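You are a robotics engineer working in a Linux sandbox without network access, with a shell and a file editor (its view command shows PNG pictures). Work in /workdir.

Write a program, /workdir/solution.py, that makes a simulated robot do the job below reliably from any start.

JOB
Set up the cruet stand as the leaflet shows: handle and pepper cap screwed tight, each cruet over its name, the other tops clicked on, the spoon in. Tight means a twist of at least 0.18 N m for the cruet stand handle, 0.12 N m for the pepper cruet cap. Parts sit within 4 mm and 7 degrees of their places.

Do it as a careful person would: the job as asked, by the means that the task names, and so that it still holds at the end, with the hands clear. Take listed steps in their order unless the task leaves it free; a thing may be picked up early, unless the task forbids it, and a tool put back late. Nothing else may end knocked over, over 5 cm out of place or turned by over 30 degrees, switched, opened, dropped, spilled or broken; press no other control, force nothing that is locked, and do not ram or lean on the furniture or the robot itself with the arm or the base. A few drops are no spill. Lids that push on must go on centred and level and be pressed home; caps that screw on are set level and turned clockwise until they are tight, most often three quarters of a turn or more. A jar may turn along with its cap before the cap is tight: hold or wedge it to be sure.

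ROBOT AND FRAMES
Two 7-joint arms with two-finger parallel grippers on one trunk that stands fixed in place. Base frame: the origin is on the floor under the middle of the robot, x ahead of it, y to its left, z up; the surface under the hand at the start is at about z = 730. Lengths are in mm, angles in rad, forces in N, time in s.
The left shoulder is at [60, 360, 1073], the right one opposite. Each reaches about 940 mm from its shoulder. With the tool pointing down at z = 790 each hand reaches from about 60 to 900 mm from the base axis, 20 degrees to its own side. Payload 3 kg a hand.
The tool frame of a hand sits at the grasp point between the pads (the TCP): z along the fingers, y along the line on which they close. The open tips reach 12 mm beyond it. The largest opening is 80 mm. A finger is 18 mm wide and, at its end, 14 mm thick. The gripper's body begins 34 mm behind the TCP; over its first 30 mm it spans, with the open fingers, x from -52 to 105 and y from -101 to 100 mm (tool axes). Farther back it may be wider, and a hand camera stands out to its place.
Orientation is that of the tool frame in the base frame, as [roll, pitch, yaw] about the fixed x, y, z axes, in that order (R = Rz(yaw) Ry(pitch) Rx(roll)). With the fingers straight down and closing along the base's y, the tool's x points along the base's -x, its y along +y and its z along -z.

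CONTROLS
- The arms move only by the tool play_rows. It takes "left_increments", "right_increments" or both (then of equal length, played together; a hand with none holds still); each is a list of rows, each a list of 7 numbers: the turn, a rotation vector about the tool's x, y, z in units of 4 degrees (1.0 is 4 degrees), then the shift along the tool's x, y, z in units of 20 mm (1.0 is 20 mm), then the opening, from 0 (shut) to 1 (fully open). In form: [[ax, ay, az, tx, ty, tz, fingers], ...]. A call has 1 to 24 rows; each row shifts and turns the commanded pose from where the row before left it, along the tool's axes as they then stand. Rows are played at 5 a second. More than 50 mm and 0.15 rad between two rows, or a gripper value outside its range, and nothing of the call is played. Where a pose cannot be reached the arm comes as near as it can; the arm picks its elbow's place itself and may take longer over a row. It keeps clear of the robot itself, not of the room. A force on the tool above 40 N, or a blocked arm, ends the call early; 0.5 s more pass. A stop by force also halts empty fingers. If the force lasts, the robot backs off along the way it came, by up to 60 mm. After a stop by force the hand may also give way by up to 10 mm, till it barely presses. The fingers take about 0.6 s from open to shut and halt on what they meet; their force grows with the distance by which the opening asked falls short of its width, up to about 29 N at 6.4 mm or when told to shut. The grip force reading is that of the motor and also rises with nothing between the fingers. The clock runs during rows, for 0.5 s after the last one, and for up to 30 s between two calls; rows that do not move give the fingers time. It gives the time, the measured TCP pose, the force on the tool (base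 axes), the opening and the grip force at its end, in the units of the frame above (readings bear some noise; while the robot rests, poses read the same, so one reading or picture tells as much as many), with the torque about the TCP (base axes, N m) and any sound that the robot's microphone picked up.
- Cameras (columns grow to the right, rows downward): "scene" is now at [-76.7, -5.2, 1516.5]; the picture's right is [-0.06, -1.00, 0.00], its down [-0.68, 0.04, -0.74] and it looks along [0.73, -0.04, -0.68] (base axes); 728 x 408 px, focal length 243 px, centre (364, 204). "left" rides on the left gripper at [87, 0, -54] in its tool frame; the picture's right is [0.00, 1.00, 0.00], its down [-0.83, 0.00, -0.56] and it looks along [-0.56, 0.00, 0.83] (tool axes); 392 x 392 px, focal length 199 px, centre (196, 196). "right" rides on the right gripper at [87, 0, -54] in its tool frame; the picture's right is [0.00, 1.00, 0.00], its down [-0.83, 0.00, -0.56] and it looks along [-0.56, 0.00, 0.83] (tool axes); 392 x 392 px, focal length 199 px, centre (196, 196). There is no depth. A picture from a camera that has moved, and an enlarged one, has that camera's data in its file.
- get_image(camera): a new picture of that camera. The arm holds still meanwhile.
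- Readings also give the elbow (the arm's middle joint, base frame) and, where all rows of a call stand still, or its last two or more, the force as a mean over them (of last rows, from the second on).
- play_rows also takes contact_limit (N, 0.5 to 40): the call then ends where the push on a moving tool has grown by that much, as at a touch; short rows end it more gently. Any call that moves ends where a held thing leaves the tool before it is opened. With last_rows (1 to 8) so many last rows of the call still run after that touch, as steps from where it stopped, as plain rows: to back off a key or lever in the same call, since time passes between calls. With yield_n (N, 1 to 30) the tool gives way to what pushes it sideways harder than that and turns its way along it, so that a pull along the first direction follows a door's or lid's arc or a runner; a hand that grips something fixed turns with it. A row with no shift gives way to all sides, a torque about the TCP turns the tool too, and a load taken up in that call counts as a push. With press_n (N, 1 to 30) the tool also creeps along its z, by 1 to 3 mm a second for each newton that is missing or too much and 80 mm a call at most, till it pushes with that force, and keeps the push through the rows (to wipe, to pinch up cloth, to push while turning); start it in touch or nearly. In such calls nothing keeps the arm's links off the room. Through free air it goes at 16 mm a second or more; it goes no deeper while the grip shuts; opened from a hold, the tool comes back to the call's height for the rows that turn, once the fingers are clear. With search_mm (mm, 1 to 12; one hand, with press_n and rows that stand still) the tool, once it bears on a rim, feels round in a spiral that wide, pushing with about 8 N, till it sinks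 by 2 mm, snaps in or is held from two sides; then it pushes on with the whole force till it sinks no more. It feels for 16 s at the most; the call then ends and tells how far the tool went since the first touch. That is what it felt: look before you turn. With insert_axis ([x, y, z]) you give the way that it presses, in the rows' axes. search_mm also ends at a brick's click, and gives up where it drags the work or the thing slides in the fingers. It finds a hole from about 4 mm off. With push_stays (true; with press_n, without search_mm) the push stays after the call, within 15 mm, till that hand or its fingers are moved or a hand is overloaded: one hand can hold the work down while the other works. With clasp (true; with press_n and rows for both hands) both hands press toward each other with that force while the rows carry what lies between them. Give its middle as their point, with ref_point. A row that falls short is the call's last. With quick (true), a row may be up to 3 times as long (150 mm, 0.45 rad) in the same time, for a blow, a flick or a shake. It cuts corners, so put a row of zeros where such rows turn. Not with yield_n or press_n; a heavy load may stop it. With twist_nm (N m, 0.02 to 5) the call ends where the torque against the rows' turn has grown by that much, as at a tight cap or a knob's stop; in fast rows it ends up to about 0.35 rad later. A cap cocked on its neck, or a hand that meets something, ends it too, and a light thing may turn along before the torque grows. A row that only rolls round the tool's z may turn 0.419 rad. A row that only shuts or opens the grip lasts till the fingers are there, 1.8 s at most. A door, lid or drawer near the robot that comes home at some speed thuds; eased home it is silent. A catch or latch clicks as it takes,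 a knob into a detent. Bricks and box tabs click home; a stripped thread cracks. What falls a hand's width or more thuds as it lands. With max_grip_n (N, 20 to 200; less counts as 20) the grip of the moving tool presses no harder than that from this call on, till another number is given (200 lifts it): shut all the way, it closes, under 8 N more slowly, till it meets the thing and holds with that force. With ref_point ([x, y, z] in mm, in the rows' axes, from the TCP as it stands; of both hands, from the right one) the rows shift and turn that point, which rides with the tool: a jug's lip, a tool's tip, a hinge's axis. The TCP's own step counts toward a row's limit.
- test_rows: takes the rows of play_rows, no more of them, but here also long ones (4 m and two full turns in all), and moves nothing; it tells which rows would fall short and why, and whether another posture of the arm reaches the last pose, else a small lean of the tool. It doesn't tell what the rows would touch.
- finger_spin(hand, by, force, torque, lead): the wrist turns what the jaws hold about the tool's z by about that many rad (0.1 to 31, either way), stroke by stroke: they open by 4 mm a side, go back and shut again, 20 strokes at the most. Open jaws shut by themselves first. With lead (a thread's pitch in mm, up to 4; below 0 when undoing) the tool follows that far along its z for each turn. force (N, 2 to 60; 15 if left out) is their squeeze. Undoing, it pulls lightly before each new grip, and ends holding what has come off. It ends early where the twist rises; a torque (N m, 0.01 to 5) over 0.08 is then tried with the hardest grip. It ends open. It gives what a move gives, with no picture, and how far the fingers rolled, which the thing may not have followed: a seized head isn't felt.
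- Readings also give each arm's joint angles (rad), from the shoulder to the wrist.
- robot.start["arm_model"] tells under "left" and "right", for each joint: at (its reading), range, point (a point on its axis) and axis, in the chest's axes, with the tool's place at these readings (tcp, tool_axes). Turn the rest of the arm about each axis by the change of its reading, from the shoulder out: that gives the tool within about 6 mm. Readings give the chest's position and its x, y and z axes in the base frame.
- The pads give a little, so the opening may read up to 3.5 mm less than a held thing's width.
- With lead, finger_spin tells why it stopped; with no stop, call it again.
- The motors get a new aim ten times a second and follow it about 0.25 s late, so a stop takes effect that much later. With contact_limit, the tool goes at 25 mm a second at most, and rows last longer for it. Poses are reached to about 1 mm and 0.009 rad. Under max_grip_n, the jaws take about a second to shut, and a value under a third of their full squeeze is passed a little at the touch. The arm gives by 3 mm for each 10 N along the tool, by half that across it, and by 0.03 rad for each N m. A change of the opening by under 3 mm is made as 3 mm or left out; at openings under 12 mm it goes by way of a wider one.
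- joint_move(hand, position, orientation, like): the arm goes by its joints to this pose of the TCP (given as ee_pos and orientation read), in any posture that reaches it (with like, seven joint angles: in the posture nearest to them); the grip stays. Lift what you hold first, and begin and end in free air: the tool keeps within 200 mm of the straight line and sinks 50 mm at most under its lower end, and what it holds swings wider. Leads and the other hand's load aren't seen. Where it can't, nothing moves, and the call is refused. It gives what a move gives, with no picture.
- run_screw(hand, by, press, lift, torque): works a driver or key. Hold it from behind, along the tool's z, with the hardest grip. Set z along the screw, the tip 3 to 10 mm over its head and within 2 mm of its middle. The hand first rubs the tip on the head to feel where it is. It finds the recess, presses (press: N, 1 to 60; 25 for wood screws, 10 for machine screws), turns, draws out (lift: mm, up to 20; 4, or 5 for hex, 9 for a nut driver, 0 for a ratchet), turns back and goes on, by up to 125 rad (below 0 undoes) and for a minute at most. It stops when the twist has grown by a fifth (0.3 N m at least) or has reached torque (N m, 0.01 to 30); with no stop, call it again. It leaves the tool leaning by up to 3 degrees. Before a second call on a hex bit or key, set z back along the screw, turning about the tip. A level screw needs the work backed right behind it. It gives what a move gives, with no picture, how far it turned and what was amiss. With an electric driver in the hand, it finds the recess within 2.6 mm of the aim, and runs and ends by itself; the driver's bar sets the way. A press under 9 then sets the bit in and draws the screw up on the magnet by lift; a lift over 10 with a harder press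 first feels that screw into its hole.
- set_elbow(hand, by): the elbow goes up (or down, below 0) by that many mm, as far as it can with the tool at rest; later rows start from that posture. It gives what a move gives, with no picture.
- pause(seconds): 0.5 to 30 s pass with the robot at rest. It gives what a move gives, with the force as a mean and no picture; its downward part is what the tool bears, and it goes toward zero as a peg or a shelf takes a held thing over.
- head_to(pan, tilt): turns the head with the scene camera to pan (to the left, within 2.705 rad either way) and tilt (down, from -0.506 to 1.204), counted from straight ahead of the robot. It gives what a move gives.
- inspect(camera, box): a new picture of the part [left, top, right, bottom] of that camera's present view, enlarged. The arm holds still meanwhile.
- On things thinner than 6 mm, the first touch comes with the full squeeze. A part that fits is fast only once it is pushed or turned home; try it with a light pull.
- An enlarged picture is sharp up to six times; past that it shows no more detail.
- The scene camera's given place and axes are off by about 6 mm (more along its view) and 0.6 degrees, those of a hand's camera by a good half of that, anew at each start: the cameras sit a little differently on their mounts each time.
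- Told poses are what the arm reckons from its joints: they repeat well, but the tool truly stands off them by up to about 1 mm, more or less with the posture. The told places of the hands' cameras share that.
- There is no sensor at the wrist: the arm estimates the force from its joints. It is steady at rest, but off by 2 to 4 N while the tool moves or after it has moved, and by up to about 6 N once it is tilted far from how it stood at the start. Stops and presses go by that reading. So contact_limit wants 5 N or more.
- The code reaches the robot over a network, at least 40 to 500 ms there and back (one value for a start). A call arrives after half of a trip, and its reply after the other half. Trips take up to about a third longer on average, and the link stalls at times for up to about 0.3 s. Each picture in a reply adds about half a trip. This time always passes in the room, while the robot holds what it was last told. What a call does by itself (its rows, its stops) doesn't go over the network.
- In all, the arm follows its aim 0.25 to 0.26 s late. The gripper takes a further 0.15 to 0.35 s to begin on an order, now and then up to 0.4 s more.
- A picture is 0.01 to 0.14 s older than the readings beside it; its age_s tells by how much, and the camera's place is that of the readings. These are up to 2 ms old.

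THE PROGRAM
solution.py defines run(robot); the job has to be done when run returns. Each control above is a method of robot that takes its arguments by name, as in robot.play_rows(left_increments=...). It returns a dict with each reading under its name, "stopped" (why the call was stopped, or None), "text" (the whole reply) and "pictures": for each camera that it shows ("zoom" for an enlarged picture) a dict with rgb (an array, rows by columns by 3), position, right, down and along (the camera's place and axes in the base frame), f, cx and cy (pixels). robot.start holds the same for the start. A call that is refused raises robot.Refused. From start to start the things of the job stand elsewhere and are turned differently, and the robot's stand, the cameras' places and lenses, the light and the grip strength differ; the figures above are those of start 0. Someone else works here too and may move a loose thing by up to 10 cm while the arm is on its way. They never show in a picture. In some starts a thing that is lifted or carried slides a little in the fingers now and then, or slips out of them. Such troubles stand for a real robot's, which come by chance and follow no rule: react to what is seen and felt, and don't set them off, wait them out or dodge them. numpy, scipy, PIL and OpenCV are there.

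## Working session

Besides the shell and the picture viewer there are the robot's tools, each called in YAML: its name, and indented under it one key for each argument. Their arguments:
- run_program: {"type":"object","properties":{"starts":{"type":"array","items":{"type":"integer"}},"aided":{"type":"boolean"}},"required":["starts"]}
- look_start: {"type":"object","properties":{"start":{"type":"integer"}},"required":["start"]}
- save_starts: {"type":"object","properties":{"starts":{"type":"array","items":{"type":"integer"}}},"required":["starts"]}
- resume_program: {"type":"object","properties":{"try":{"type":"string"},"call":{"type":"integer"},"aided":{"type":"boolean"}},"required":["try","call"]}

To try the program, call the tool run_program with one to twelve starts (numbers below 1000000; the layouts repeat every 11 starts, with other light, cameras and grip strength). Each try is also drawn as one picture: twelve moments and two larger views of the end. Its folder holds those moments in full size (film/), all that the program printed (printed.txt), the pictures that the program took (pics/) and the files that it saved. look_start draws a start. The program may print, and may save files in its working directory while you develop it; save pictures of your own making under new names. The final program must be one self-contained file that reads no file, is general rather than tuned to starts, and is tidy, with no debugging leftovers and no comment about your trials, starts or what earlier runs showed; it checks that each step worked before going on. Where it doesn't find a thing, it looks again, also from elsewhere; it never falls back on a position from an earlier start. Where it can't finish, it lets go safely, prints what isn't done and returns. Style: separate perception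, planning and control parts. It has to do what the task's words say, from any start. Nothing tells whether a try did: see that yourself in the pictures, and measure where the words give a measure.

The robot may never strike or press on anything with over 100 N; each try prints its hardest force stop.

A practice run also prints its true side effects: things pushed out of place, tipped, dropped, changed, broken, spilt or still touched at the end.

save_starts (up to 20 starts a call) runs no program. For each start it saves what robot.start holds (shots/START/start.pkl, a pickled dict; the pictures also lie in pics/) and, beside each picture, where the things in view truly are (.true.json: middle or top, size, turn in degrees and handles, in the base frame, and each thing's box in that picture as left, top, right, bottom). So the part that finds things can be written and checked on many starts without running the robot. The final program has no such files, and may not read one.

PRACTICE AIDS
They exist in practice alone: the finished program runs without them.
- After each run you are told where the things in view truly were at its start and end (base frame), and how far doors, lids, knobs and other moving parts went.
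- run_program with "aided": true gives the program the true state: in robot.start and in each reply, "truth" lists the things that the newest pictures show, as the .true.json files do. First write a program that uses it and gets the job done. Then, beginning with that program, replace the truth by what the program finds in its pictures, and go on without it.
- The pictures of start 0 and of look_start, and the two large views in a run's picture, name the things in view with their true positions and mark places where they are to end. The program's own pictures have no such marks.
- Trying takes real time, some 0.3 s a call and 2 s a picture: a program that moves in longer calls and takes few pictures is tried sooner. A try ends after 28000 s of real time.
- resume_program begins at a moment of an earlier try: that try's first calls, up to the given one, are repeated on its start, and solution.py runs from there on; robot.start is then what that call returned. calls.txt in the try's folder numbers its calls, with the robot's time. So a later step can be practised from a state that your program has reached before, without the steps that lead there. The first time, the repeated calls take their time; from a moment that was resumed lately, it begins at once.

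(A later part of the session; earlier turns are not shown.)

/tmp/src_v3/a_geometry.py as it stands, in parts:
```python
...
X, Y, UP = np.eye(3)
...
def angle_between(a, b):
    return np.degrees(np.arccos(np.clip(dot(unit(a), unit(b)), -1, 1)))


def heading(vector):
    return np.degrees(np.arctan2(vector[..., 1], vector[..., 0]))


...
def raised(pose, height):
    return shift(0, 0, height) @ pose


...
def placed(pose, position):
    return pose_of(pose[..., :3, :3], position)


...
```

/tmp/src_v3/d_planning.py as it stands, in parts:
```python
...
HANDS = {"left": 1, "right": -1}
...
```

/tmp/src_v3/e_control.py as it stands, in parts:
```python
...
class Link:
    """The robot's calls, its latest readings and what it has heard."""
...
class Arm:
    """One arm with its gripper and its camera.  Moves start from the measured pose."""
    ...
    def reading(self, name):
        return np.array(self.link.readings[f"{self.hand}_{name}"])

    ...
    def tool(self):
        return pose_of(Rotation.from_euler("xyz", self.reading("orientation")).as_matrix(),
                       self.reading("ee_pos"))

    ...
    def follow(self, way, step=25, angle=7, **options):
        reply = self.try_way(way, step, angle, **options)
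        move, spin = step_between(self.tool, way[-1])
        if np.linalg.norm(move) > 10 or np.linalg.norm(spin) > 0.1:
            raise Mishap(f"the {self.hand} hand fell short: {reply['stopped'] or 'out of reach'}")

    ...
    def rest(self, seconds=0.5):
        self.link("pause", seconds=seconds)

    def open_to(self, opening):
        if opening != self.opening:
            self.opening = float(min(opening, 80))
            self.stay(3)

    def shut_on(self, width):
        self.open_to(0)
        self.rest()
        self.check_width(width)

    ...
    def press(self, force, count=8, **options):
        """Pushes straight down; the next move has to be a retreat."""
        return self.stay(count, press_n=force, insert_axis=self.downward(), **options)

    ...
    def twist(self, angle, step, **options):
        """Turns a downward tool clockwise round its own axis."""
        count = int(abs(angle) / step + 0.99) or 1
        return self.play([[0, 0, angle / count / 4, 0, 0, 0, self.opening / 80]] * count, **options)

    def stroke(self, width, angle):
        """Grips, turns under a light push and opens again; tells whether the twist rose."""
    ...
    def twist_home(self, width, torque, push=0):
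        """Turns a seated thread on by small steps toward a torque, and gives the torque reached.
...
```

View /workdir/runs/050_start157/film.png

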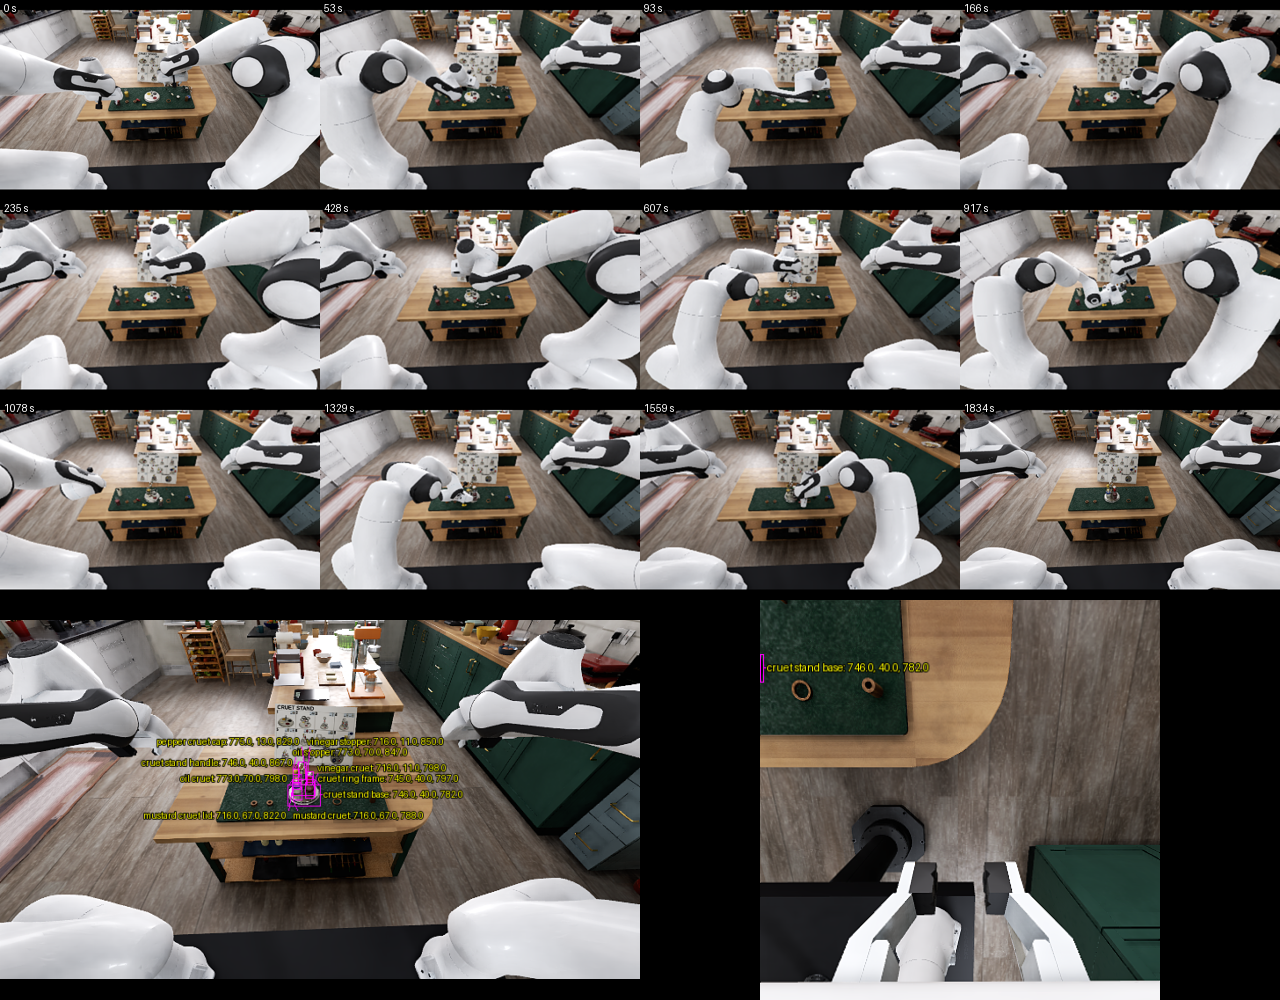

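```bash
cd /workdir && sed -n 255,400p runs/050_start157/calls.txt | awk '{printf "%s %s %s | ", $1,$2,substr($4,1,5)} NR%8==0{print ""}'; echo; cat dev/build.py; cat dev/tail.py
```

```text
255 458.9 pause | 256 459.1 inspe | 257 459.7 test_ | 258 463.8 play_ | 259 465.0 pause | 260 465.2 inspe | 261 465.5 test_ | 262 468.0 play_ | 
263 469.2 pause | 264 469.3 inspe | 265 472.2 play_ | 266 473.4 pause | 267 473.6 inspe | 268 476.4 play_ | 269 477.6 pause | 270 477.8 inspe | 
271 480.6 play_ | 272 483.7 play_ | 273 485.5 play_ | 274 487.2 play_ | 275 488.4 pause | 276 488.5 inspe | 277 490.2 play_ | 278 491.4 pause | 
279 491.6 inspe | 280 494.3 play_ | 281 497.0 play_ | 282 499.8 joint | 283 501.0 pause | 284 501.2 test_ | 285 504.1 play_ | 286 505.3 pause | 
287 505.4 inspe | 288 507.3 play_ | 289 509.6 play_ | 290 511.5 play_ | 291 512.7 pause | 292 514.1 play_ | 293 518.8 play_ | 294 521.5 play_ | 
295 522.4 play_ | 296 524.9 play_ | 297 525.8 play_ | 298 527.9 play_ | 299 529.0 pause | 300 530.5 play_ | 301 538.8 play_ | 302 541.1 play_ | 
303 542.0 play_ | 304 544.4 play_ | 305 545.3 play_ | 306 547.2 play_ | 307 548.4 pause | 308 549.8 play_ | 309 555.3 play_ | 310 557.6 play_ | 
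311 558.5 play_ | 312 561.0 play_ | 313 561.8 play_ | 314 564.1 play_ | 315 565.3 pause | 316 566.8 play_ | 317 576.2 play_ | 318 578.3 play_ | 
319 579.2 play_ | 320 581.7 play_ | 321 582.6 play_ | 322 584.7 play_ | 323 585.9 pause | 324 587.3 play_ | 325 589.0 pause | 326 590.1 play_ | 
327 591.8 pause | 328 592.8 play_ | 329 594.5 pause | 330 595.6 play_ | 331 597.3 pause | 332 598.4 play_ | 333 600.0 pause | 334 601.1 play_ | 
335 602.8 pause | 336 603.9 play_ | 337 605.5 pause | 338 606.6 play_ | 339 608.3 pause | 340 610.6 play_ | 341 612.5 play_ | 342 614.1 pause | 
343 615.4 play_ | 344 615.6 test_ | 345 620.9 play_ | 346 622.0 pause | 347 622.2 inspe | 348 622.5 test_ | 349 625.1 play_ | 350 626.3 pause | 
351 626.5 inspe | 352 631.0 test_ | 353 632.4 play_ | 354 633.6 pause | 355 633.8 inspe | 356 634.0 test_ | 357 636.5 play_ | 358 637.7 pause | 
359 637.9 inspe | 360 647.0 play_ | 361 649.9 play_ | 362 657.2 joint | 363 658.4 pause | 364 658.6 test_ | 365 662.5 play_ | 366 663.3 play_ | 
367 664.5 pause | 368 664.7 inspe | 369 666.6 play_ | 370 667.8 pause | 371 668.0 inspe | 372 673.2 play_ | 373 674.3 play_ | 374 676.5 play_ | 
375 677.7 pause | 376 679.3 play_ | 377 680.5 pause | 378 680.6 inspe | 379 681.1 test_ | 380 686.6 play_ | 381 690.5 play_ | 382 691.7 pause | 
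383 691.9 inspe | 384 694.1 play_ | 385 696.9 play_ | 386 698.6 play_ | 387 700.3 play_ | 388 704.0 play_ | 389 711.1 joint | 390 712.3 pause | 
391 712.5 test_ | 392 715.5 play_ | 393 716.7 pause | 394 716.9 inspe | 395 717.2 test_ | 396 719.7 play_ | 397 720.9 pause | 398 721.0 inspe | 
399 727.9 test_ | 400 729.8 play_ | 
import sys,glob,base64,zlib
src=''.join(open(f).read() for f in sorted(glob.glob('/workdir/src/[a-y]_*.py')))
if sys.argv[1:2]!=['final']:
    tail=open('/workdir/dev/tail.py').read()
    if sys.argv[1:]:
        f=glob.glob(f'/workdir/runs/*{sys.argv[1]}*/state{sys.argv[2]}.pkl')[0]
        tail=tail.replace('RESUME = None','RESUME = %r'%base64.b64encode(zlib.compress(open(f,'rb').read())).decode())
    if sys.argv[3:]: tail=tail.replace('STOP = None','STOP = %r'%sys.argv[3])
    src+=tail
compile(src,'solution.py','exec'); open('/workdir/solution.py','w').write(src)


# ---- development only
import pickle, time, base64, traceback, zlib
RESUME = None
STOP = None
_L = open("log.txt", "a"); _S = {"n": 0, "truth": {}, "views": [], "t0": time.time()}
TRUE={'base':'cruet stand base','frame':'cruet ring frame','handle':'cruet stand handle','pepper cap':'pepper cruet cap','mustard lid':'mustard cruet lid','spoon':'mustard spoon','board':'green baize board','leaflet':'cruet stand leaflet'}
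np.set_printoptions(suppress=True, linewidth=200, precision=1)
def note(*a): print(*a, file=_L, flush=True)
def desc(T):
    z=T[:3,2]; lean=angle_between(z,-UP); az=heading(z) if lean>3 else heading(-T[:3,0]); return '%s az%.0f l%.0f r%d'%(T[:3,3],az,lean,180*(T[2,0]>0.06))
_STD=("stopped","text","clock","pictures","truth","chest position","chest axes","head pan, tilt","arm_model")
_call = Link.__call__
def _logged(self, name, **k):
    _S["n"] += 1
    try: r = _call(self, name, **k)
    except Refusal as e: note("   ", _S["n"], "REFUSED", e, np.array(k["position"]) if name == "joint_move" else "", np.array(k.get("like", []))); _S["n"] -= 1; raise
    for t in r.get("truth", []): _S["truth"][t["name"]] = (t, _S["n"])
    extra = {a: b for a, b in r.items() if a not in _STD and not a.startswith(("left_", "right_")) and "joints allow" not in a and "stops so far" not in a and "stopped in" not in a}
    h = k.get("hand") or k.get("camera") or next((a[:-11] for a in k if a.endswith("_increments")), None)
    if name in ("play_rows", "joint_move", "finger_spin"):
        R = self.readings; T = pose_of(Rotation.from_euler("xyz", R[h + "_orientation"]).as_matrix(), R[h + "_ee_pos"])
        o = {a: b for a, b in k.items() if a in ("press_n", "contact_limit", "twist_nm", "search_mm")}
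        note("   ", _S["n"], name[:5], h[0], len(k.get(h + "_increments", [])), o or "", desc(T), "F", np.array(R[h + "_ft_force"]), "Mz", R[h + "_moment"][2], "w", R[h + "_gripper_width"], "q", np.array(R[h + "_joint angles"])[3:], (r["stopped"] or "").replace("the force on the tool changed by as much as was asked", "touch").replace("stopped in ", "").split("; the commanded")[0][:200], extra or "")
    elif extra and name != "inspect" and (name != "test_rows" or any("short" in a for a in extra)): note("   ", _S["n"], name, str(extra)[:260])
    return r
Link.__call__ = _logged
_look = Arm.look
def _looked(self, point, radius, load=None):
    v = _look(self, point, radius, load); v.n = _S["n"]; sc = _S["job"].scene
    pic = {a: b for a, b in self.link.readings["pictures"]["zoom"].items() if a != "rgb"}
    _S["views"].append(dict(n=v.n, hand=self.hand, pic=pic, tool=v.tool, width=self.width, error=self.camera.error, gain=self.camera.gain, mount=self.camera.mount, poses=dict(sc.poses), held=sc.held and tuple(sc.held), on=list(sc.on_stand), capped=(sc.parts["pepper cruet"] is CAPPED) + 2 * (sc.parts["pepper cruet"] is LOOSELY_CAPPED), truth={a: b[0] for a, b in _S["truth"].items() if b[1] == v.n}))
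    pickle.dump(_S["views"], open("views.pkl", "wb")); note("    look", v.n, "pic", len(_S["views"]))
    return v
Arm.look = _looked
def err(sc, name):
    t = _S["truth"].get(TRUE.get(name, name))
    if name not in sc.poses: return "-"
    P = sc.poses[name]; c = carry(P, PARTS[name].shape.centre); tilt = angle_between(P[:3, 2], UP)
    if not t: return "%s t%.0f" % (c, tilt)
    return "err %s t%.0f/%.0f y%.0f/%.0f@%d" % (c - t[0]["centre"], tilt, t[0]["tilt"], heading(P[:3, 0]), t[0]["yaw"], _S["n"] - t[1])
_fit = fit
def fit(*a, **k):
    _S["fit2"] = _S.get("fit"); _S["fit"] = _fit(*a, **k); return _S["fit"]
def _wrap(cls, m, after=None):
    f = getattr(cls, m)
    def g(self, *a, **k):
        if not after: note(m, *[x if isinstance(x, str) else "%s %s %s -> %s" % (x.name, x.hand, desc(x.source), x.target is not None and desc(x.target)) for x in a if isinstance(x, (str, Move))], "[%.0fs]" % (time.time() - _S["t0"]))
        r = f(self, *a, **k)
        if after and (t := after(self, r, *a)): note("  ", m, t)
        return r
    setattr(cls, m, g)
_wrap(Handler, "notice_strays", lambda s, r, *a: str(s.scene.on_stand))
_wrap(Scene, "stray_pose", lambda s, r, n, *a: "" if r is None else "%s %s" % (n, r[:3, 3]))
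_wrap(Handler, "glide", lambda s, r, arm, *a: "%s %s turning %d" % (s.scene.held.name, r, _S.get("att", 0)) if s.scene.load(arm.hand) and (not r or _S.get("att")) else "")
_ways = Handler.ways
def _wayed(self, arm, start, end, attitudes=()):
    _S["att"] = len(attitudes); return _ways(self, arm, start, end, attitudes)
Handler.ways = _wayed
for m in ("study", "check_seat", "reach_for", "recover", "put_down", "insert", "press_home", "let_go", "survey", "calibrate", "find_stand"): _wrap(Handler, m)
_wrap(Scene, "find", lambda s, r, n, *a: "%s %s s%.2f %s" % (n, r, s.supports.get(n, 0), err(s, n)))
_wrap(Scene, "looks_otherwise", lambda s, r, *a: "TRUE" * bool(r))
_wrap(Scene, "refit", lambda s, r, n, *a: "%s %s s%.2f %s" % (n, r, _S["fit"].support, err(s, n)))
_wrap(Scene, "is_seated", lambda s, r, n, *a: "%s %s s%.2f seen %.0f off %s %.1f %s" % (n, r, _S["fit"].support, _S["fit"].seen, _S["fit"].pose[:3, 3] - s.seat(n)[:3, 3], apart(s.parts[n].shape, _S["fit"].pose, s.seat(n)), err(s, n)))
_wrap(Scene, "track", lambda s, r, n, v, *a: "%s %s %d views s%.2f/%.2f seen %.0f/%.0f %s" % (n, r, len(v), _S["fit2"].support, _S["fit"].support, _S["fit2"].seen, _S["fit"].seen, err(s, n)))
_wrap(Scene, "track_host", lambda s, r, n, *a: "%s %s" % (r, err(s, n)) if n in s.on_stand[1:] else "")
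_wrap(Scene, "find_stand", lambda s, r, *a: "%s %s" % (r, err(s, "base")))
_wrap(Scene, "refit_held", lambda s, r, *a: "%s%s s%.2f seen %.0f %s in tool %s lean %.1f" % (s.held.name, " SLID" * (len(s.held.fits) == 1), r.support, r.seen, err(s, s.held.name), s.held.grip[:3, 3], np.degrees(np.arctan2(s.held.grip[0, 2], -s.held.grip[2, 2]))))
_wrap(Arm, "twist_home", lambda s, r, *a: "%.2f" % r)
_wrap(Handler, "sink", lambda s, r, arm, tool: "%s %s short %.1f" % (s.scene.held.name, r, arm.tool[2, 3] - tool[2, 3]))
_steps = Job.steps
def _marked(self):
    def mark(goal, step):
        def go(*a):
            h = self.handler; sc = self.scene
            state = dict(n=_S["n"], start=_S["start"], job={a: b for a, b in vars(self).items() if a not in ("handler", "scene", "planner")}, parked=h.parked,
                         scene={a: b for a, b in vars(sc).items() if a not in ("parts", "held")}, held=sc.held and tuple(sc.held), capped=(sc.parts["pepper cruet"] is CAPPED) + 2 * (sc.parts["pepper cruet"] is LOOSELY_CAPPED),
                         arms={a: (b.opening, vars(b.camera)) for a, b in h.arms.items()})
            pickle.dump(state, open("state%d.pkl" % _S["n"], "wb")); note("=====", goal, a, "call", _S["n"], "[%.0fs]" % (time.time() - _S["t0"]))
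            if goal == STOP: raise SystemExit
            try: return step(*a)
            except Mishap as e: note("!!!!! MISHAP", e); raise
        return goal, go
    return dict(mark(*s) for s in _steps(self).items())
Job.steps = _marked
OFFSET = None
if OFFSET:
    _aim = Handler.aim
    Handler.aim = lambda self, *a: shift(OFFSET) @ _aim(self, *a)
def run(robot):
    if RESUME:
        st = pickle.loads(zlib.decompress(base64.b64decode(RESUME))); robot.start.update(st["start"]); _S["n"] = st["n"]
    _S["start"] = {"arm_model": robot.start["arm_model"], "chest position": robot.start["chest position"], "pictures": {h: {**robot.start["pictures"][h], "rgb": [0] * 392} for h in HANDS}}
    job = _S["job"] = Job(robot)
    if RESUME:
        vars(job).update(st["job"]); job.done = set(job.done) if isinstance(job.done, set) else set(list(_steps(job))[:len(job.done)]); vars(job.scene).update(st["scene"]); job.scene.held = st["held"] and Held(*st["held"]); job.handler.parked = st["parked"]
        if st["capped"]: job.scene.parts["pepper cruet"] = [0, CAPPED, LOOSELY_CAPPED][st["capped"]]
        for a, (o, c) in st["arms"].items(): job.handler.arms[a].opening = o; vars(job.handler.arms[a].camera).update(c)
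    try: job.run()
    except SystemExit: pass
    note("END [%.0fs]" % (time.time() - _S["t0"]))
```

```bash
cd /workdir && for s in 149 151 152 153; do echo == $s; sed -n '/===== tighten the handle/,/===== set the cap/p' runs/049_start$s/log.txt | grep -E "twist_nm|twist_home|stroke" | sed 's/ q \[[^]]*\]//' | cut -c1-190; done
```

```text
== 149
    296 play_ l 20 {'press_n': 10, 'twist_nm': 0.3} [743.9  40.3 917.7] az155 l1 r0 F [-1.2  2.3  8.9] Mz 0.03 w 7.5  
    304 play_ l 24 {'press_n': 10, 'twist_nm': 0.3} [744.2  40.5 918.6] az155 l0 r0 F [-0.5 -1.3 10.9] Mz -0.07 w 7.5  
    312 play_ l 24 {'press_n': 10, 'twist_nm': 0.3} [744.5  40.4 918. ] az154 l0 r0 F [ 0.1 -0.4  7.2] Mz 0.05 w 7.5  
    320 play_ l 24 {'press_n': 10, 'twist_nm': 0.3} [745.4  40.5 917.4] az155 l0 r0 F [-1.6 -2.6 11.4] Mz 0.04 w 7.5  
    328 play_ l 24 {'press_n': 10, 'twist_nm': 0.3} [744.9  39.8 916.8] az155 l0 r0 F [ 4.7  0.6 11.1] Mz 0.09 w 7.5  
    336 play_ l 24 {'press_n': 10, 'twist_nm': 0.3} [745.   39.8 918.1] az155 l0 r0 F [ 3.2  0.5 11. ] Mz 0.14 w 7.5  
    344 play_ l 6 {'press_n': 10, 'twist_nm': 0.3} [743.6  41.3 918.6] az-70 l0 r0 F [ 0.4 -1.8  8.6] Mz 0.08 w 7.5  
   twist_home 0.31
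== 151
    344 play_ l 20 {'press_n': 10, 'twist_nm': 0.3} [746.9  40.7 920.2] az155 l1 r0 F [ 1.7 -2.2 10.8] Mz 0.19 w 7.5  
    352 play_ l 24 {'press_n': 10, 'twist_nm': 0.3} [746.7  39.7 920.4] az155 l1 r0 F [ 5.7 -0.2 11.2] Mz 0.16 w 7.5  
    360 play_ l 24 {'press_n': 10, 'twist_nm': 0.3} [745.8  41.2 920.1] az154 l1 r0 F [-0.9  0.7 -1. ] Mz 0.35 w 7.5 row 24 (left hand): the torque grew by the amount asked 
   twist_home 0.01
    391 play_ l 22 {'press_n': 10, 'twist_nm': 0.3} [746.7  40.  920. ] az155 l1 r0 F [ 4.9 -3.5 10.3] Mz 0.01 w 7.5  
    399 play_ l 24 {'press_n': 10, 'twist_nm': 0.3} [745.6  41.2 920.4] az155 l1 r0 F [-1.7 -0.4 10.1] Mz 0.06 w 7.4  
    407 play_ l 24 {'press_n': 10, 'twist_nm': 0.3} [745.5  41.2 919.6] az154 l1 r0 F [-2.3  3.3  8.3] Mz 0.0 w 7.4  
    415 play_ l 6 {'press_n': 10, 'twist_nm': 0.3} [745.3  42.3 920.7] az-71 l1 r0 F [-3.4  0.4 10. ] Mz 0.02 w 7.4  
   twist_home 0.16
   twist_home 0.37
== 152
    295 play_ r 24 {'press_n': 10, 'twist_nm': 0.3} [745.2 -86.3 918.4] az-50 l1 r0 F [-3.5  2.6  9.6] Mz 0.06 w 7.5  
    303 play_ r 24 {'press_n': 10, 'twist_nm': 0.3} [745.2 -86.6 917.1] az-50 l0 r0 F [-4.2  6.3 10.1] Mz -0.03 w 7.5  
    311 play_ r 24 {'press_n': 10, 'twist_nm': 0.3} [746.3 -88.1 918.4] az-51 l0 r0 F [ 1.1  0.9 10. ] Mz -0.02 w 7.5  
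    319 play_ r 24 {'press_n': 10, 'twist_nm': 0.3} [745.6 -87.8 918.2] az-51 l0 r0 F [-2.4  1.7  9. ] Mz 0.04 w 7.5  
    327 play_ r 24 {'press_n': 10, 'twist_nm': 0.3} [745.8 -87.9 917.6] az-50 l0 r0 F [-4.1  0.3 11.2] Mz -0.02 w 7.5  
    335 play_ r 24 {'press_n': 10, 'twist_nm': 0.3} [745.6 -88.  918.4] az-51 l0 r0 F [-2.7  2.8 10.8] Mz -0.05 w 7.3  
    343 play_ r 3 {'press_n': 10, 'twist_nm': 0.3} [745.7 -87.8 918.6] az110 l0 r0 F [-4.7 -0.7 11.3] Mz 0.07 w 7.3  
   twist_home 0.16
   twist_home 0.55
== 153
    311 play_ r 24 {'press_n': 10, 'twist_nm': 0.3} [746.  -10.1 918.5] az-50 l0 r0 F [-0.3 -1.8  9.7] Mz 0.01 w 7.6  
    319 play_ r 24 {'press_n': 10, 'twist_nm': 0.3} [746.3 -10.6 918.9] az-50 l0 r0 F [-1.5 -4.9  9.8] Mz 0.11 w 7.6  
    327 play_ r 24 {'press_n': 10, 'twist_nm': 0.3} [745.9 -10.2 918.3] az-50 l0 r0 F [ 1.4 -0.5  7.4] Mz 0.17 w 7.6  
    335 play_ r 24 {'press_n': 10, 'twist_nm': 0.3} [746.6 -10.6 918.2] az-50 l0 r0 F [ 0.3 -5.8  7.6] Mz 0.12 w 7.6  
    343 play_ r 24 {'press_n': 10, 'twist_nm': 0.3} [746.  -10.2 918.4] az-50 l0 r0 F [-2.4 -4.8 10.1] Mz 0.16 w 7.6  
    351 play_ r 24 {'press_n': 10, 'twist_nm': 0.3} [746.5 -10.5 918.5] az-50 l0 r0 F [ 1.2 -3.   7.2] Mz -0.05 w 7.6  
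    359 play_ r 3 {'press_n': 10, 'twist_nm': 0.3} [745.6  -9.7 919.5] az110 l0 r0 F [2.  0.7 9.2] Mz 0.14 w 7.6  
   twist_home 0.31
```

```bash
cd /workdir && cp solution.py /tmp/final_v3.py && cat src/a_geometry.py src/b_parts.py src/c_perception.py src/d_planning.py src/e_control.py > solution.py && cat >> solution.py <<'E'

def run(robot):
    np.set_printoptions(suppress=True, linewidth=200, precision=2)
    robot.start.setdefault("pictures", {})
    link = Link(robot)
    hand = min(HANDS, key=lambda h: robot.start[h+"_ee_pos"][2])
    arm = Arm.__new__(Arm); arm.link, arm.hand, arm.opening = link, hand, 62.0
    call = Link.__call__
    def logged(self, name, **k):
        r = call(self, name, **k); T = arm.tool
        print(name, len(k.get(hand+"_increments", [])), T[:3,3], "az %.1f lean %.2f" % (heading(-T[:3,0]), angle_between(T[:3,2], -UP)), "F", arm.reading("ft_force"), "M", arm.reading("moment"), "w", arm.width, (r["stopped"] or "")[:60], r.get("heard", ""))
        return r
    Link.__call__ = logged
    print(hand, arm.joints, arm.tool[:3,3])
    arm.rest()
    print("RESULT", arm.twist_home(7.6, 0.28, 15))
    print("RESULT", arm.twist_home(7.6, 0.28, 15))
    for i in range(4):
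        print("STROKE", arm.stroke(7.6, min(180, arm.wrist_room)))
        arm.twist(-180, 20); arm.follow([raised(arm.tool, -8)])
E
```

```text
(no output)
```

resume_program:
  try: "050_start157"
  call: 321
  aided: false

```text
start 157: the program crashed; ended at 688 s after 63 calls; force stops 0; side effects: none; picture: runs/051_start157/film.png
truly, at the start (base frame, mm): cruet stand base middle [745.0, 40.0, 782.0], turned -90.0 degrees; cruet ring frame middle [838.0, -301.0, 752.0], turned -107.0 degrees; oil cruet middle [763.0, 271.0, 784.0], turned 169.0 degrees; vinegar cruet middle [659.0, 330.0, 784.0], turned -105.0 degrees; pepper cruet middle [850.0, 394.0, 777.0], turned -144.0 degrees; mustard cruet middle [789.0, 341.0, 774.0], turned -179.0 degrees; mustard spoon middle [779.0, -145.0, 751.0], turned -63.0 degrees; cruet stand handle middle [901.0, -158.0, 745.0], turned 133.0 degrees; oil stopper middle [636.0, 104.0, 752.0], turned -135.0 degrees; vinegar stopper middle [701.0, 165.0, 752.0], turned -25.0 degrees; pepper cruet cap middle [719.0, -201.0, 755.0], turned 6.0 degrees; mustard cruet lid middle [718.0, -296.0, 750.0], turned 123.0 degrees; green baize board middle [745.0, 40.0, 758.0], turned -90.0 degrees
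truly, at the end (base frame, mm): cruet stand base middle [745.0, 40.0, 782.0], turned -90.0 degrees; cruet ring frame middle [745.0, 41.0, 797.0], turned -91.0 degrees; oil cruet middle [763.0, 271.0, 784.0], turned 169.0 degrees; vinegar cruet middle [659.0, 330.0, 784.0], turned -105.0 degrees; pepper cruet middle [850.0, 394.0, 777.0], turned -144.0 degrees; mustard cruet middle [789.0, 341.0, 774.0], turned -179.0 degrees; mustard spoon middle [779.0, -145.0, 751.0], turned -63.0 degrees; cruet stand handle middle [745.0, 40.0, 866.0], turned 113.0 degrees; oil stopper middle [636.0, 104.0, 752.0], turned -135.0 degrees; vinegar stopper middle [701.0, 165.0, 752.0], turned -25.0 degrees; pepper cruet cap middle [719.0, -201.0, 755.0], turned 6.0 degrees; mustard cruet lid middle [718.0, -296.0, 750.0], turned 123.0 degrees; green baize board middle [745.0, 40.0, 758.0], turned -90.0 degrees; cruet stand leaflet middle [1073.0, -20.0, 863.0], turned -99.0 degrees
 0.04] w 62.4  
play_rows 1 [744.3  40.8 922.6] az 154.9 lean 0.41 F [-0.6 -1.2 -0.6] M [-0.04  0.11  0.05] w 62.4  
STROKE False
play_rows 9 [744.9  41.1 922.5] az -24.8 lean 0.34 F [ 0.7 -2.   0. ] M [0.11 0.15 0.13] w 62.4  
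play_rows 1 [744.5  40.6 913.9] az -25.2 lean 0.24 F [0.7 0.8 2.2] M [-0.2   0.22  0.03] w 62.4  
play_rows 3 [744.4  40.6 913.9] az -25.2 lean 0.15 F [0.6 0.2 2.4] M [-0.19  0.25  0.16] w 7.4  
pause 0 [744.4  40.6 913.9] az -25.2 lean 0.25 F [0.6 0.1 2.4] M [-0.18  0.25  0.16] w 7.4  
play_rows 4 [744.5  40.6 913.9] az -25.2 lean 0.25 F [-2.   1.7 10.4] M [-0.17  0.35  0.18] w 7.4  
play_rows 24 [745.4  40.  913.2] az 155.2 lean 0.40 F [-0.3  1.   6.6] M [-0.22  0.29 -0.03] w 7.4  
play_rows 3 [745.3  40.  913.1] az 155.3 lean 0.35 F [-0.9  0.4 -0.9] M [-0.14  0.16 -0.02] w 62.4  
play_rows 1 [744.2  40.9 915.4] az 155.3 lean 0.09 F [-1.1  0.2 -0.2] M [-0.09  0.1   0.02] w 62.4  
STROKE False
play_rows 9 [744.6  40.9 915.1] az -24.9 lean 0.15 F [-1.4  0.  -0.1] M [ 0.02 -0.09  0.05] w 62.4  
play_rows 1 [744.5  40.6 907.9] az -25.1 lean 0.09 F [-0.3  1.3  0.9] M [-0.2   0.03  0.09] w 62.4  
play_rows 3 [744.5  40.6 907.9] az -25.0 lean 0.03 F [-0.4  1.   1.2] M [-0.16  0.02  0.18] w 6.7  
pause 0 [744.5  40.6 907.9] az -25.0 lean 0.03 F [-0.4  0.8  1.2] M [-0.16  0.02  0.18] w 6.7  
play_rows 4 [744.6  40.5 907.9] az -25.0 lean 0.25 F [-4.4  3.3 10.7] M [-0.14  0.03  0.17] w 6.7  
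play_rows 24 [743.6  41.5 901. ] az -70.6 lean 0.34 F [ 0.1 -0.5  0.9] M [ 0.13  0.2  -0.14] w 0.0 stopped in row 8 (left hand): the held thing left the tool;  
Traceback (most recent call last):
  File "solution.py", line 1818, in run
    print("STROKE", arm.stroke(7.6, min(180, arm.wrist_room)))
                    ~~~~~~~~~~^^^^^^^^^^^^^^^^^^^^^^^^^^^^^^^
  File "solution.py", line 1756, in stroke
    reply = self.twist(angle, 7.5, press_n=10, twist_nm=0.3)
  File "solution.py", line 1749, in twist
    return self.play([[0, 0, angle / count / 4, 0, 0, 0, self.opening / 80]] * count, **options)
           ~~~~~~~~~^^^^^^^^^^^^^^^^^^^^^^^^^^^^^^^^^^^^^^^^^^^^^^^^^^^^^^^^^^^^^^^^^^^^^^^^^^^^
  File "solution.py", line 1669, in play
    raise Mishap(f"the {self.hand} hand lost what it held")
<run_path>.Mishap: the left hand lost what it held
```

```bash
cd /workdir && cp /tmp/final_v3.py solution.py; cat runs/051_start157/printed.txt | cut -c1-170 | head -64
```

```text
left [ 0.41  0.82  0.04  1.22 -0.04  1.1   0.01] [744.6  40.6 919.6]
pause 0 [744.6  40.8 919.4] az -25.7 lean 0.21 F [-0.2  0.6  1.4] M [-0.17  0.03  0.18] w 61.7  
play_rows 3 [744.6  40.9 919.4] az -25.7 lean 0.21 F [0.  1.1 1. ] M [-0.19 -0.04  0.2 ] w 7.2  
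pause 0 [744.6  40.9 919.4] az -25.7 lean 0.21 F [0.1 1.2 1. ] M [-0.19 -0.01  0.21] w 7.2  
play_rows 4 [744.8  40.8 919.4] az -26.7 lean 0.29 F [-5.7  3.  14.4] M [-0.08  0.15  0.13] w 7.2  
pause 0 [744.9  40.7 919.4] az -26.7 lean 0.18 F [-5.6  2.7 14.8] M [-0.06  0.15  0.13] w 7.2  
play_rows 2 [744.9  40.8 919.3] az -28.5 lean 0.40 F [-3.3  3.6 15. ] M [-0.17 -0.19  0.06] w 7.2  
pause 0 [744.9  40.8 919.3] az -28.5 lean 0.45 F [-3.3  3.5 14.7] M [-0.18 -0.19  0.05] w 7.2  
play_rows 2 [744.9  40.8 919.3] az -30.3 lean 0.40 F [-1.9  1.9 13.7] M [ 0.07  0.02 -0.11] w 7.2  
pause 0 [744.9  40.7 919.3] az -30.3 lean 0.40 F [-2.4  2.5 15.4] M [ 0.06  0.04 -0.1 ] w 7.2  
play_rows 2 [745.   40.7 919.2] az -32.6 lean 0.45 F [-3.3  0.8 13.9] M [ 0.23 -0.15  0.26] w 7.2  
pause 0 [745.   40.7 919.2] az -32.6 lean 0.45 F [-3.1  0.8 13.7] M [ 0.24 -0.14  0.26] w 7.2  
play_rows 2 [745.   40.7 919.2] az -34.4 lean 0.41 F [-3.1  2.  16.3] M [-0.03  0.04  0.28] w 7.2  
pause 0 [745.1  40.7 919.2] az -34.4 lean 0.41 F [-2.3  1.5 14.7] M [-0.06  0.02  0.28] w 7.2  
play_rows 2 [744.9  40.5 919. ] az -36.4 lean 0.35 F [-2.5  2.7 14.6] M [-0.08  0.16  0.02] w 7.2  
pause 0 [744.9  40.5 919. ] az -36.4 lean 0.35 F [-2.1  2.7 14.5] M [-0.08  0.15  0.  ] w 7.2  
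play_rows 2 [744.9  40.5 918.9] az -38.6 lean 0.58 F [-2.1  3.4 15.2] M [-0.17 -0.02  0.15] w 7.2  
pause 0 [744.9  40.5 918.9] az -38.6 lean 0.58 F [-2.1  3.4 15.3] M [-0.16 -0.03  0.14] w 7.2  
play_rows 2 [745.   40.5 918.9] az -40.4 lean 0.41 F [-2.6  3.1 16.1] M [-0.03  0.02  0.02] w 7.2  
pause 0 [745.   40.4 918.9] az -40.4 lean 0.41 F [-2.5  3.  16.1] M [-0.02  0.02  0.04] w 7.2  
play_rows 8 [744.3  40.5 919. ] az -40.4 lean 0.09 F [-0.2 -0.2 -0.4] M [ 0.01 -0.08  0.05] w 7.2  
play_rows 3 [744.8  40.4 920.8] az -40.4 lean 0.23 F [-0.9 -0.4  3.3] M [ 0.11  0.16 -0.11] w 61.9  
pause 0 [744.8  40.4 920.8] az -40.4 lean 0.23 F [-1.  -0.3  3.4] M [ 0.12  0.17 -0.12] w 61.9  
RESULT 0.16
play_rows 3 [744.8  40.4 920.8] az -40.4 lean 0.23 F [-1.2 -0.5  3.3] M [ 0.12  0.17 -0.09] w 7.2  
pause 0 [744.8  40.4 920.8] az -40.4 lean 0.23 F [-1.2 -0.5  3.4] M [ 0.14  0.17 -0.09] w 7.2  
play_rows 4 [744.8  40.3 920.8] az -41.3 lean 0.43 F [-6.   0.7 13.5] M [0.08 0.22 0.13] w 7.2  
pause 0 [744.9  40.3 920.8] az -41.3 lean 0.43 F [-6.5  2.3 15.1] M [0.11 0.25 0.14] w 7.2  
play_rows 2 [744.9  40.4 920.7] az -43.5 lean 0.41 F [-1.9 -0.4 14.9] M [0.14 0.07 0.  ] w 7.2  
pause 0 [744.9  40.4 920.7] az -43.5 lean 0.40 F [-1.7 -0.4 14.8] M [ 0.13  0.1  -0.01] w 7.2  
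play_rows 2 [745.   40.3 920.7] az -45.6 lean 0.48 F [-3.6  1.1 15.1] M [0.07 0.02 0.19] w 7.2  
pause 0 [745.   40.3 920.7] az -45.6 lean 0.48 F [-3.3  1.  15. ] M [0.08 0.02 0.2 ] w 7.2  
play_rows 2 [745.   40.4 920.7] az -47.5 lean 0.45 F [-2.6 -0.8 14.6] M [0.05 0.07 0.05] w 7.2  
pause 0 [745.1  40.4 920.7] az -47.5 lean 0.45 F [-2.4 -0.7 14.5] M [0.05 0.09 0.04] w 7.2  
play_rows 2 [745.1  40.4 920.6] az -49.4 lean 0.41 F [-1.4  0.7 14.6] M [ 0.01  0.12 -0.12] w 7.2  
pause 0 [745.1  40.3 920.6] az -49.4 lean 0.41 F [-1.2  0.6 14.6] M [ 0.02  0.15 -0.13] w 7.2  
play_rows 2 [745.1  40.3 920.6] az -51.3 lean 0.30 F [-1.4  1.3 14.8] M [-0.08  0.15  0.05] w 7.2  
pause 0 [745.2  40.3 920.6] az -51.3 lean 0.30 F [-1.4  1.1 14.9] M [-0.07  0.16  0.05] w 7.2  
play_rows 2 [745.2  40.3 920.6] az -53.5 lean 0.51 F [-2.3  2.4 15.3] M [-0.02  0.13  0.02] w 7.2  
pause 0 [745.2  40.2 920.6] az -53.5 lean 0.51 F [-2.2  2.4 15.2] M [-0.01  0.15  0.01] w 7.2  
play_rows 2 [745.3  40.3 920.5] az -55.5 lean 0.45 F [-3.2 -0.1 14.6] M [ 0.06  0.09 -0.01] w 7.2  
pause 0 [745.3  40.3 920.5] az -55.5 lean 0.41 F [-3.  -0.2 14.5] M [0.05 0.1  0.  ] w 7.2  
play_rows 8 [745.2  40.3 920.5] az -55.5 lean 0.29 F [ 1.4 -0.9  1.6] M [-0.06 -0.03 -0.02] w 7.2  
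play_rows 3 [744.4  40.9 920.7] az -55.5 lean 0.27 F [-0.4 -0.6  0.4] M [0.19 0.16 0.05] w 62.2  
pause 0 [744.4  40.9 920.7] az -55.5 lean 0.27 F [-0.4 -0.6  0.4] M [0.19 0.19 0.05] w 62.2  
RESULT -0.05
play_rows 3 [744.6  41.1 921. ] az -55.4 lean 0.27 F [ 0.2 -0.2  0.7] M [0.18 0.13 0.01] w 7.2  
pause 0 [744.5  41.1 921. ] az -55.4 lean 0.27 F [0.2 0.  0.7] M [0.19 0.12 0.01] w 7.2  
play_rows 4 [744.6  41.  921. ] az -55.4 lean 0.36 F [-3.4  1.5 10.3] M [0.24 0.22 0.04] w 7.2  
play_rows 20 [745.4  40.  920.2] az 154.9 lean 0.29 F [-1.   2.6  8.9] M [-0.05 -0.17  0.03] w 7.2  
play_rows 3 [745.2  39.8 920.2] az 154.9 lean 0.30 F [-0.8  0.4  0.2] M [-0.08 -0.07  0.04] w 62.4  
play_rows 1 [744.3  40.8 922.6] az 154.9 lean 0.41 F [-0.6 -1.2 -0.6] M [-0.04  0.11  0.05] w 62.4  
STROKE False
play_rows 9 [744.9  41.1 922.5] az -24.8 lean 0.34 F [ 0.7 -2.   0. ] M [0.11 0.15 0.13] w 62.4  
play_rows 1 [744.5  40.6 913.9] az -25.2 lean 0.24 F [0.7 0.8 2.2] M [-0.2   0.22  0.03] w 62.4  
play_rows 3 [744.4  40.6 913.9] az -25.2 lean 0.15 F [0.6 0.2 2.4] M [-0.19  0.25  0.16] w 7.4  
pause 0 [744.4  40.6 913.9] az -25.2 lean 0.25 F [0.6 0.1 2.4] M [-0.18  0.25  0.16] w 7.4  
play_rows 4 [744.5  40.6 913.9] az -25.2 lean 0.25 F [-2.   1.7 10.4] M [-0.17  0.35  0.18] w 7.4  
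play_rows 24 [745.4  40.  913.2] az 155.2 lean 0.40 F [-0.3  1.   6.6] M [-0.22  0.29 -0.03] w 7.4  
play_rows 3 [745.3  40.  913.1] az 155.3 lean 0.35 F [-0.9  0.4 -0.9] M [-0.14  0.16 -0.02] w 62.4  
play_rows 1 [744.2  40.9 915.4] az 155.3 lean 0.09 F [-1.1  0.2 -0.2] M [-0.09  0.1   0.02] w 62.4  
STROKE False
play_rows 9 [744.6  40.9 915.1] az -24.9 lean 0.15 F [-1.4  0.  -0.1] M [ 0.02 -0.09  0.05] w 62.4  
play_rows 1 [744.5  40.6 907.9] az -25.1 lean 0.09 F [-0.3  1.3  0.9] M [-0.2   0.03  0.09] w 62.4  
```

```bash
cd /workdir && for s in 149 151 152 153; do echo == $s; sed -n '/===== tighten the handle/,/===== set the cap/p' runs/049_start$s/log.txt | grep -E "push_stays|'press_n': 15|'press_n': 1}|twist_home|l 3  |r 3  " | tail -26 | sed -E 's/ q \[[^]]*\]//; s/.*(az[-0-9]+).*Mz ([-0-9.]+) w ([0-9.]+).*/\1:\2/' | tr '\n' ' '; echo; done; for d in runs/0[34]*; do [ -f $d/log.txt ] && echo $d $(sed -n '/===== tighten the handle/,/===== [sm]/p' $d/log.txt | grep -E "twist_home" | awk '{print $2}') "| cap" $(sed -n '/===== tighten the cap/,/===== [sm]/p' $d/log.txt | grep -E "twist_home" | awk '{print $2}'); done
```

```text
== 149
az155:0.0 az-25:0.09 az155:-0.06 az-25:0.08 az155:0.05 az-26:-0.03 az155:-0.01 az-26:-0.05 az155:0.08 az-26:0.13 az155:0.14 az-25:0.1 az-70:0.01 az-70:0.13 az-71:0.13 az-73:0.05 az-75:0.01 az-77:0.13 az-79:0.1 az-81:0.23 az-83:0.25 az-85:0.28 az-85:0.15 az-85:-0.07    twist_home 0.31 az-85:0.06 
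== 151
az-26:0.11 az154:0.02 az-26:0.03 az-71:-0.04 az-71:0.03 az-71:0.11 az-73:0.2 az-75:0.13 az-77:0.27 az-79:0.25 az-81:0.32 az-83:0.36 az-85:0.38 az-86:0.25 az-86:0.14    twist_home 0.16 az-86:0.12 az-86:0.25 az-88:0.36 az-90:0.39 az-92:0.52 az-94:0.54 az-94:0.34 az-95:0.12    twist_home 0.37 az-95:0.08 
== 152
az129:0.01 az110:-0.02 az110:-0.02 az109:0.0 az107:-0.01 az105:0.03 az103:0.02 az101:0.03 az99:0.14 az97:0.1 az95:0.17 az95:0.01 az95:-0.08    twist_home 0.16 az95:0.05 az94:0.19 az92:0.28 az91:0.25 az88:0.36 az86:0.49 az84:0.46 az83:0.58 az82:0.32 az82:-0.02    twist_home 0.55 az82:0.0 
== 153
az125:-0.06 az-50:0.01 az129:0.05 az-50:0.09 az129:-0.02 az-50:0.17 az130:0.0 az-50:0.12 az129:0.14 az-51:0.15 az129:0.11 az-50:-0.05 az129:0.0 az110:0.03 az110:0.02 az109:0.06 az107:0.19 az105:0.22 az103:0.26 az101:0.38 az99:0.35 az97:0.38 az97:0.28 az97:0.04    twist_home 0.31 az97:0.0 
runs/030_start0 | cap
runs/031_start0 | cap
runs/032_start0 | cap
runs/033_start0 | cap
runs/035_start111 | cap
runs/035_start112 | cap
runs/035_start113 | cap
runs/035_start114 | cap
runs/036_start115 | cap
runs/036_start116 | cap
runs/036_start117 | cap
runs/036_start118 | cap
runs/036_start119 | cap
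runs/036_start120 | cap
runs/037_start121 | cap
runs/037_start122 | cap
runs/037_start123 | cap
runs/037_start124 | cap
runs/037_start125 | cap
runs/037_start127 | cap
runs/038_start123 | cap
runs/039_start126 | cap
runs/039_start128 | cap
runs/039_start129 | cap
runs/039_start130 | cap
runs/039_start131 | cap
runs/039_start134 | cap
runs/041_start133 0.02 0.29 | cap 0.55
runs/044_start137 0.41 | cap 0.45
runs/044_start138 0.16 0.50 | cap 0.19
runs/045_start139 0.02 0.24 | cap 0.62
runs/045_start140 0.21 0.33 | cap 0.45
runs/048_start152 | cap
runs/049_start149 0.31 | cap 0.55
runs/049_start151 0.01 0.16 0.37 | cap 0.22
runs/049_start152 0.16 0.55 | cap 0.64
runs/049_start153 0.31 | cap 0.57
```

```bash
cd /workdir && cat > dev/exp_head.py <<'E'

def setup(robot, opening):
    np.set_printoptions(suppress=True, linewidth=200, precision=2)
    link = Link(robot); arms = {}
    for h in HANDS:
        arm = arms[h] = Arm.__new__(Arm); arm.link, arm.hand, arm.opening = link, h, opening[h]
    return link, arms

def truth(link, hand, *names):
    r = link("get_image", camera=hand)
    return " ".join("%s z%.2f yaw %.1f" % (n.split()[-1], t["centre"][2], t["yaw"]) for t in r.get("truth", []) for n in names if t["name"] == n)
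E
cat src/a_geometry.py src/b_parts.py src/c_perception.py src/d_planning.py src/e_control.py dev/exp_head.py > solution.py && cat >> solution.py <<'E'

def run(robot):
    link, arms = setup(robot, {"left": 62.0, "right": 62.0})
    arm = arms["left"]; home = arm.tool
    def show(tag, pic=True):
        print(tag, "az %.1f" % heading(-arm.tool[:3,0]), "z %.1f" % arm.tool[2,3], "Fz %.0f" % arm.reading("ft_force")[2], "Mz %.2f" % arm.reading("moment")[2], "w", arm.width, link.sounds, truth(link, "left", "cruet stand base", "cruet stand handle") if pic else "")
        link.sounds = ""
    show("start")
    for angle in (180, 180, 20):
        arm.stroke(7.6, angle); show("stroke")
        if angle == 180:
            arm.twist(-180, 20); arm.follow([placed(arm.tool, home[:3,3])])
        else:
            arm.follow([placed(arm.tool, home[:3,3])])
    arm.shut_on(7.6)
    for i in range(30):
        arm.twist(3, 1, press_n=15, push_stays=True); arm.rest(); show("step", i % 2)
    arm.press(1); arm.open_to(62); arm.rest(); show("open")
E
```

```text
(no output)
```

resume_program:
  try: "050_start157"
  call: 321
  aided: true

```text
start 157: the program ran to its end; ended at 717 s after 108 calls; force stops 0; side effects: none; picture: runs/052_start157/film.png
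truly, at the start (base frame, mm): cruet stand base middle [745.0, 40.0, 782.0], turned -90.0 degrees; cruet ring frame middle [838.0, -301.0, 752.0], turned -107.0 degrees; oil cruet middle [763.0, 271.0, 784.0], turned 169.0 degrees; vinegar cruet middle [659.0, 330.0, 784.0], turned -105.0 degrees; pepper cruet middle [850.0, 394.0, 777.0], turned -144.0 degrees; mustard cruet middle [789.0, 341.0, 774.0], turned -179.0 degrees; mustard spoon middle [779.0, -145.0, 751.0], turned -63.0 degrees; cruet stand handle middle [901.0, -158.0, 745.0], turned 133.0 degrees; oil stopper middle [636.0, 104.0, 752.0], turned -135.0 degrees; vinegar stopper middle [701.0, 165.0, 752.0], turned -25.0 degrees; pepper cruet cap middle [719.0, -201.0, 755.0], turned 6.0 degrees; mustard cruet lid middle [718.0, -296.0, 750.0], turned 123.0 degrees; green baize board middle [745.0, 40.0, 758.0], turned -90.0 degrees
truly, at the end (base frame, mm): cruet stand base middle [745.0, 40.0, 782.0], turned -117.0 degrees; cruet ring frame middle [745.0, 40.0, 797.0], turned -118.0 degrees; oil cruet middle [763.0, 271.0, 784.0], turned 169.0 degrees; vinegar cruet middle [659.0, 330.0, 784.0], turned -105.0 degrees; pepper cruet middle [850.0, 394.0, 777.0], turned -144.0 degrees; mustard cruet middle [789.0, 341.0, 774.0], turned -179.0 degrees; mustard spoon middle [779.0, -145.0, 751.0], turned -63.0 degrees; cruet stand handle middle [745.0, 40.0, 866.0], turned 46.0 degrees; oil stopper middle [636.0, 104.0, 752.0], turned -135.0 degrees; vinegar stopper middle [701.0, 165.0, 752.0], turned -25.0 degrees; pepper cruet cap middle [719.0, -201.0, 755.0], turned 6.0 degrees; mustard cruet lid middle [718.0, -296.0, 750.0], turned 123.0 degrees; green baize board middle [745.0, 40.0,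 758.0], turned -90.0 degrees; cruet stand leaflet middle [1073.0, -20.0, 863.0], turned -99.0 degrees
start az -25.7 z 919.6 Fz 2 Mz 0.24 w 61.7  base z782.00 yaw -90.0 handle z867.00 yaw 155.0
stroke az 154.7 z 919.6 Fz 0 Mz 0.01 w 61.9  base z782.00 yaw -89.0 handle z866.00 yaw -25.0
stroke az 154.5 z 920.6 Fz 0 Mz 0.05 w 62.2  base z782.00 yaw -90.0 handle z866.00 yaw 155.0
stroke az -45.5 z 922.1 Fz 1 Mz 0.02 w 62.4  base z782.00 yaw -90.0 handle z866.00 yaw 135.0
step az -48.4 z 919.5 Fz 14 Mz -0.08 w 7.2  
step az -51.7 z 919.4 Fz 14 Mz 0.06 w 7.2  base z782.00 yaw -90.0 handle z866.00 yaw 128.0
step az -54.5 z 919.3 Fz 14 Mz 0.04 w 7.2  
step az -57.3 z 919.3 Fz 16 Mz 0.14 w 7.2  base z782.00 yaw -90.0 handle z866.00 yaw 123.0
step az -60.2 z 919.3 Fz 14 Mz 0.13 w 7.2  
step az -63.6 z 919.3 Fz 16 Mz 0.00 w 7.2  base z782.00 yaw -90.0 handle z866.00 yaw 117.0
step az -66.4 z 919.2 Fz 15 Mz 0.17 w 7.2  
step az -69.5 z 919.2 Fz 14 Mz 0.06 w 7.2  base z782.00 yaw -90.0 handle z866.00 yaw 111.0
step az -72.4 z 919.2 Fz 15 Mz -0.14 w 7.2  
step az -75.4 z 919.2 Fz 16 Mz 0.25 w 7.2  base z782.00 yaw -90.0 handle z866.00 yaw 105.0
step az -78.4 z 918.9 Fz 15 Mz 0.09 w 7.2  
step az -81.1 z 918.8 Fz 15 Mz 0.25 w 7.2  base z782.00 yaw -90.0 handle z866.00 yaw 100.0
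step az -84.1 z 918.8 Fz 16 Mz 0.22 w 7.2  
step az -86.9 z 918.7 Fz 15 Mz 0.15 w 7.2  base z782.00 yaw -90.0 handle z866.00 yaw 94.0
step az -90.0 z 918.7 Fz 16 Mz 0.24 w 7.4  
step az -93.0 z 918.7 Fz 15 Mz 0.42 w 7.4  base z782.00 yaw -90.0 handle z866.00 yaw 89.0
step az -95.6 z 918.6 Fz 14 Mz 0.37 w 7.4  
step az -98.8 z 918.4 Fz 14 Mz 0.60 w 7.7  base z782.00 yaw -90.0 handle z866.00 yaw 84.0
step az -101.5 z 918.4 Fz 16 Mz 0.64 w 7.7  
step az -104.5 z 918.2 Fz 15 Mz 0.71 w 7.7  base z782.00 yaw -91.0 handle z866.00 yaw 79.0
step az -107.5 z 918.0 Fz 15 Mz 0.49 w 7.7  
step az -110.6 z 917.9 Fz 15 Mz 0.59 w 7.7  base z782.00 yaw -96.0 handle z866.00 yaw 73.0
step az -113.4 z 917.8 Fz 15 Mz 0.62 w 7.9  
step az -116.4 z 917.6 Fz 15 Mz 0.64 w 7.9  base z782.00 yaw -100.0 handle z866.00 yaw 68.0
step az -119.5 z 917.5 Fz 14 Mz 0.57 w 7.7  
step az -122.5 z 917.4 Fz 14 Mz 0.48 w 7.7  base z782.00 yaw -105.0 handle z866.00 yaw 61.0
step az -125.2 z 917.3 Fz 15 Mz 0.70 w 7.7  
step az -128.6 z 917.2 Fz 14 Mz 0.57 w 7.7  base z782.00 yaw -109.0 handle z866.00 yaw 55.0
step az -131.4 z 917.0 Fz 15 Mz 0.58 w 7.9  
step az -134.7 z 916.9 Fz 15 Mz 0.53 w 7.9  base z782.00 yaw -114.0 handle z866.00 yaw 49.0
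open az -135.8 z 916.2 Fz 1 Mz -0.11 w 62.4  base z782.00 yaw -117.0 handle z866.00 yaw 46.0
```

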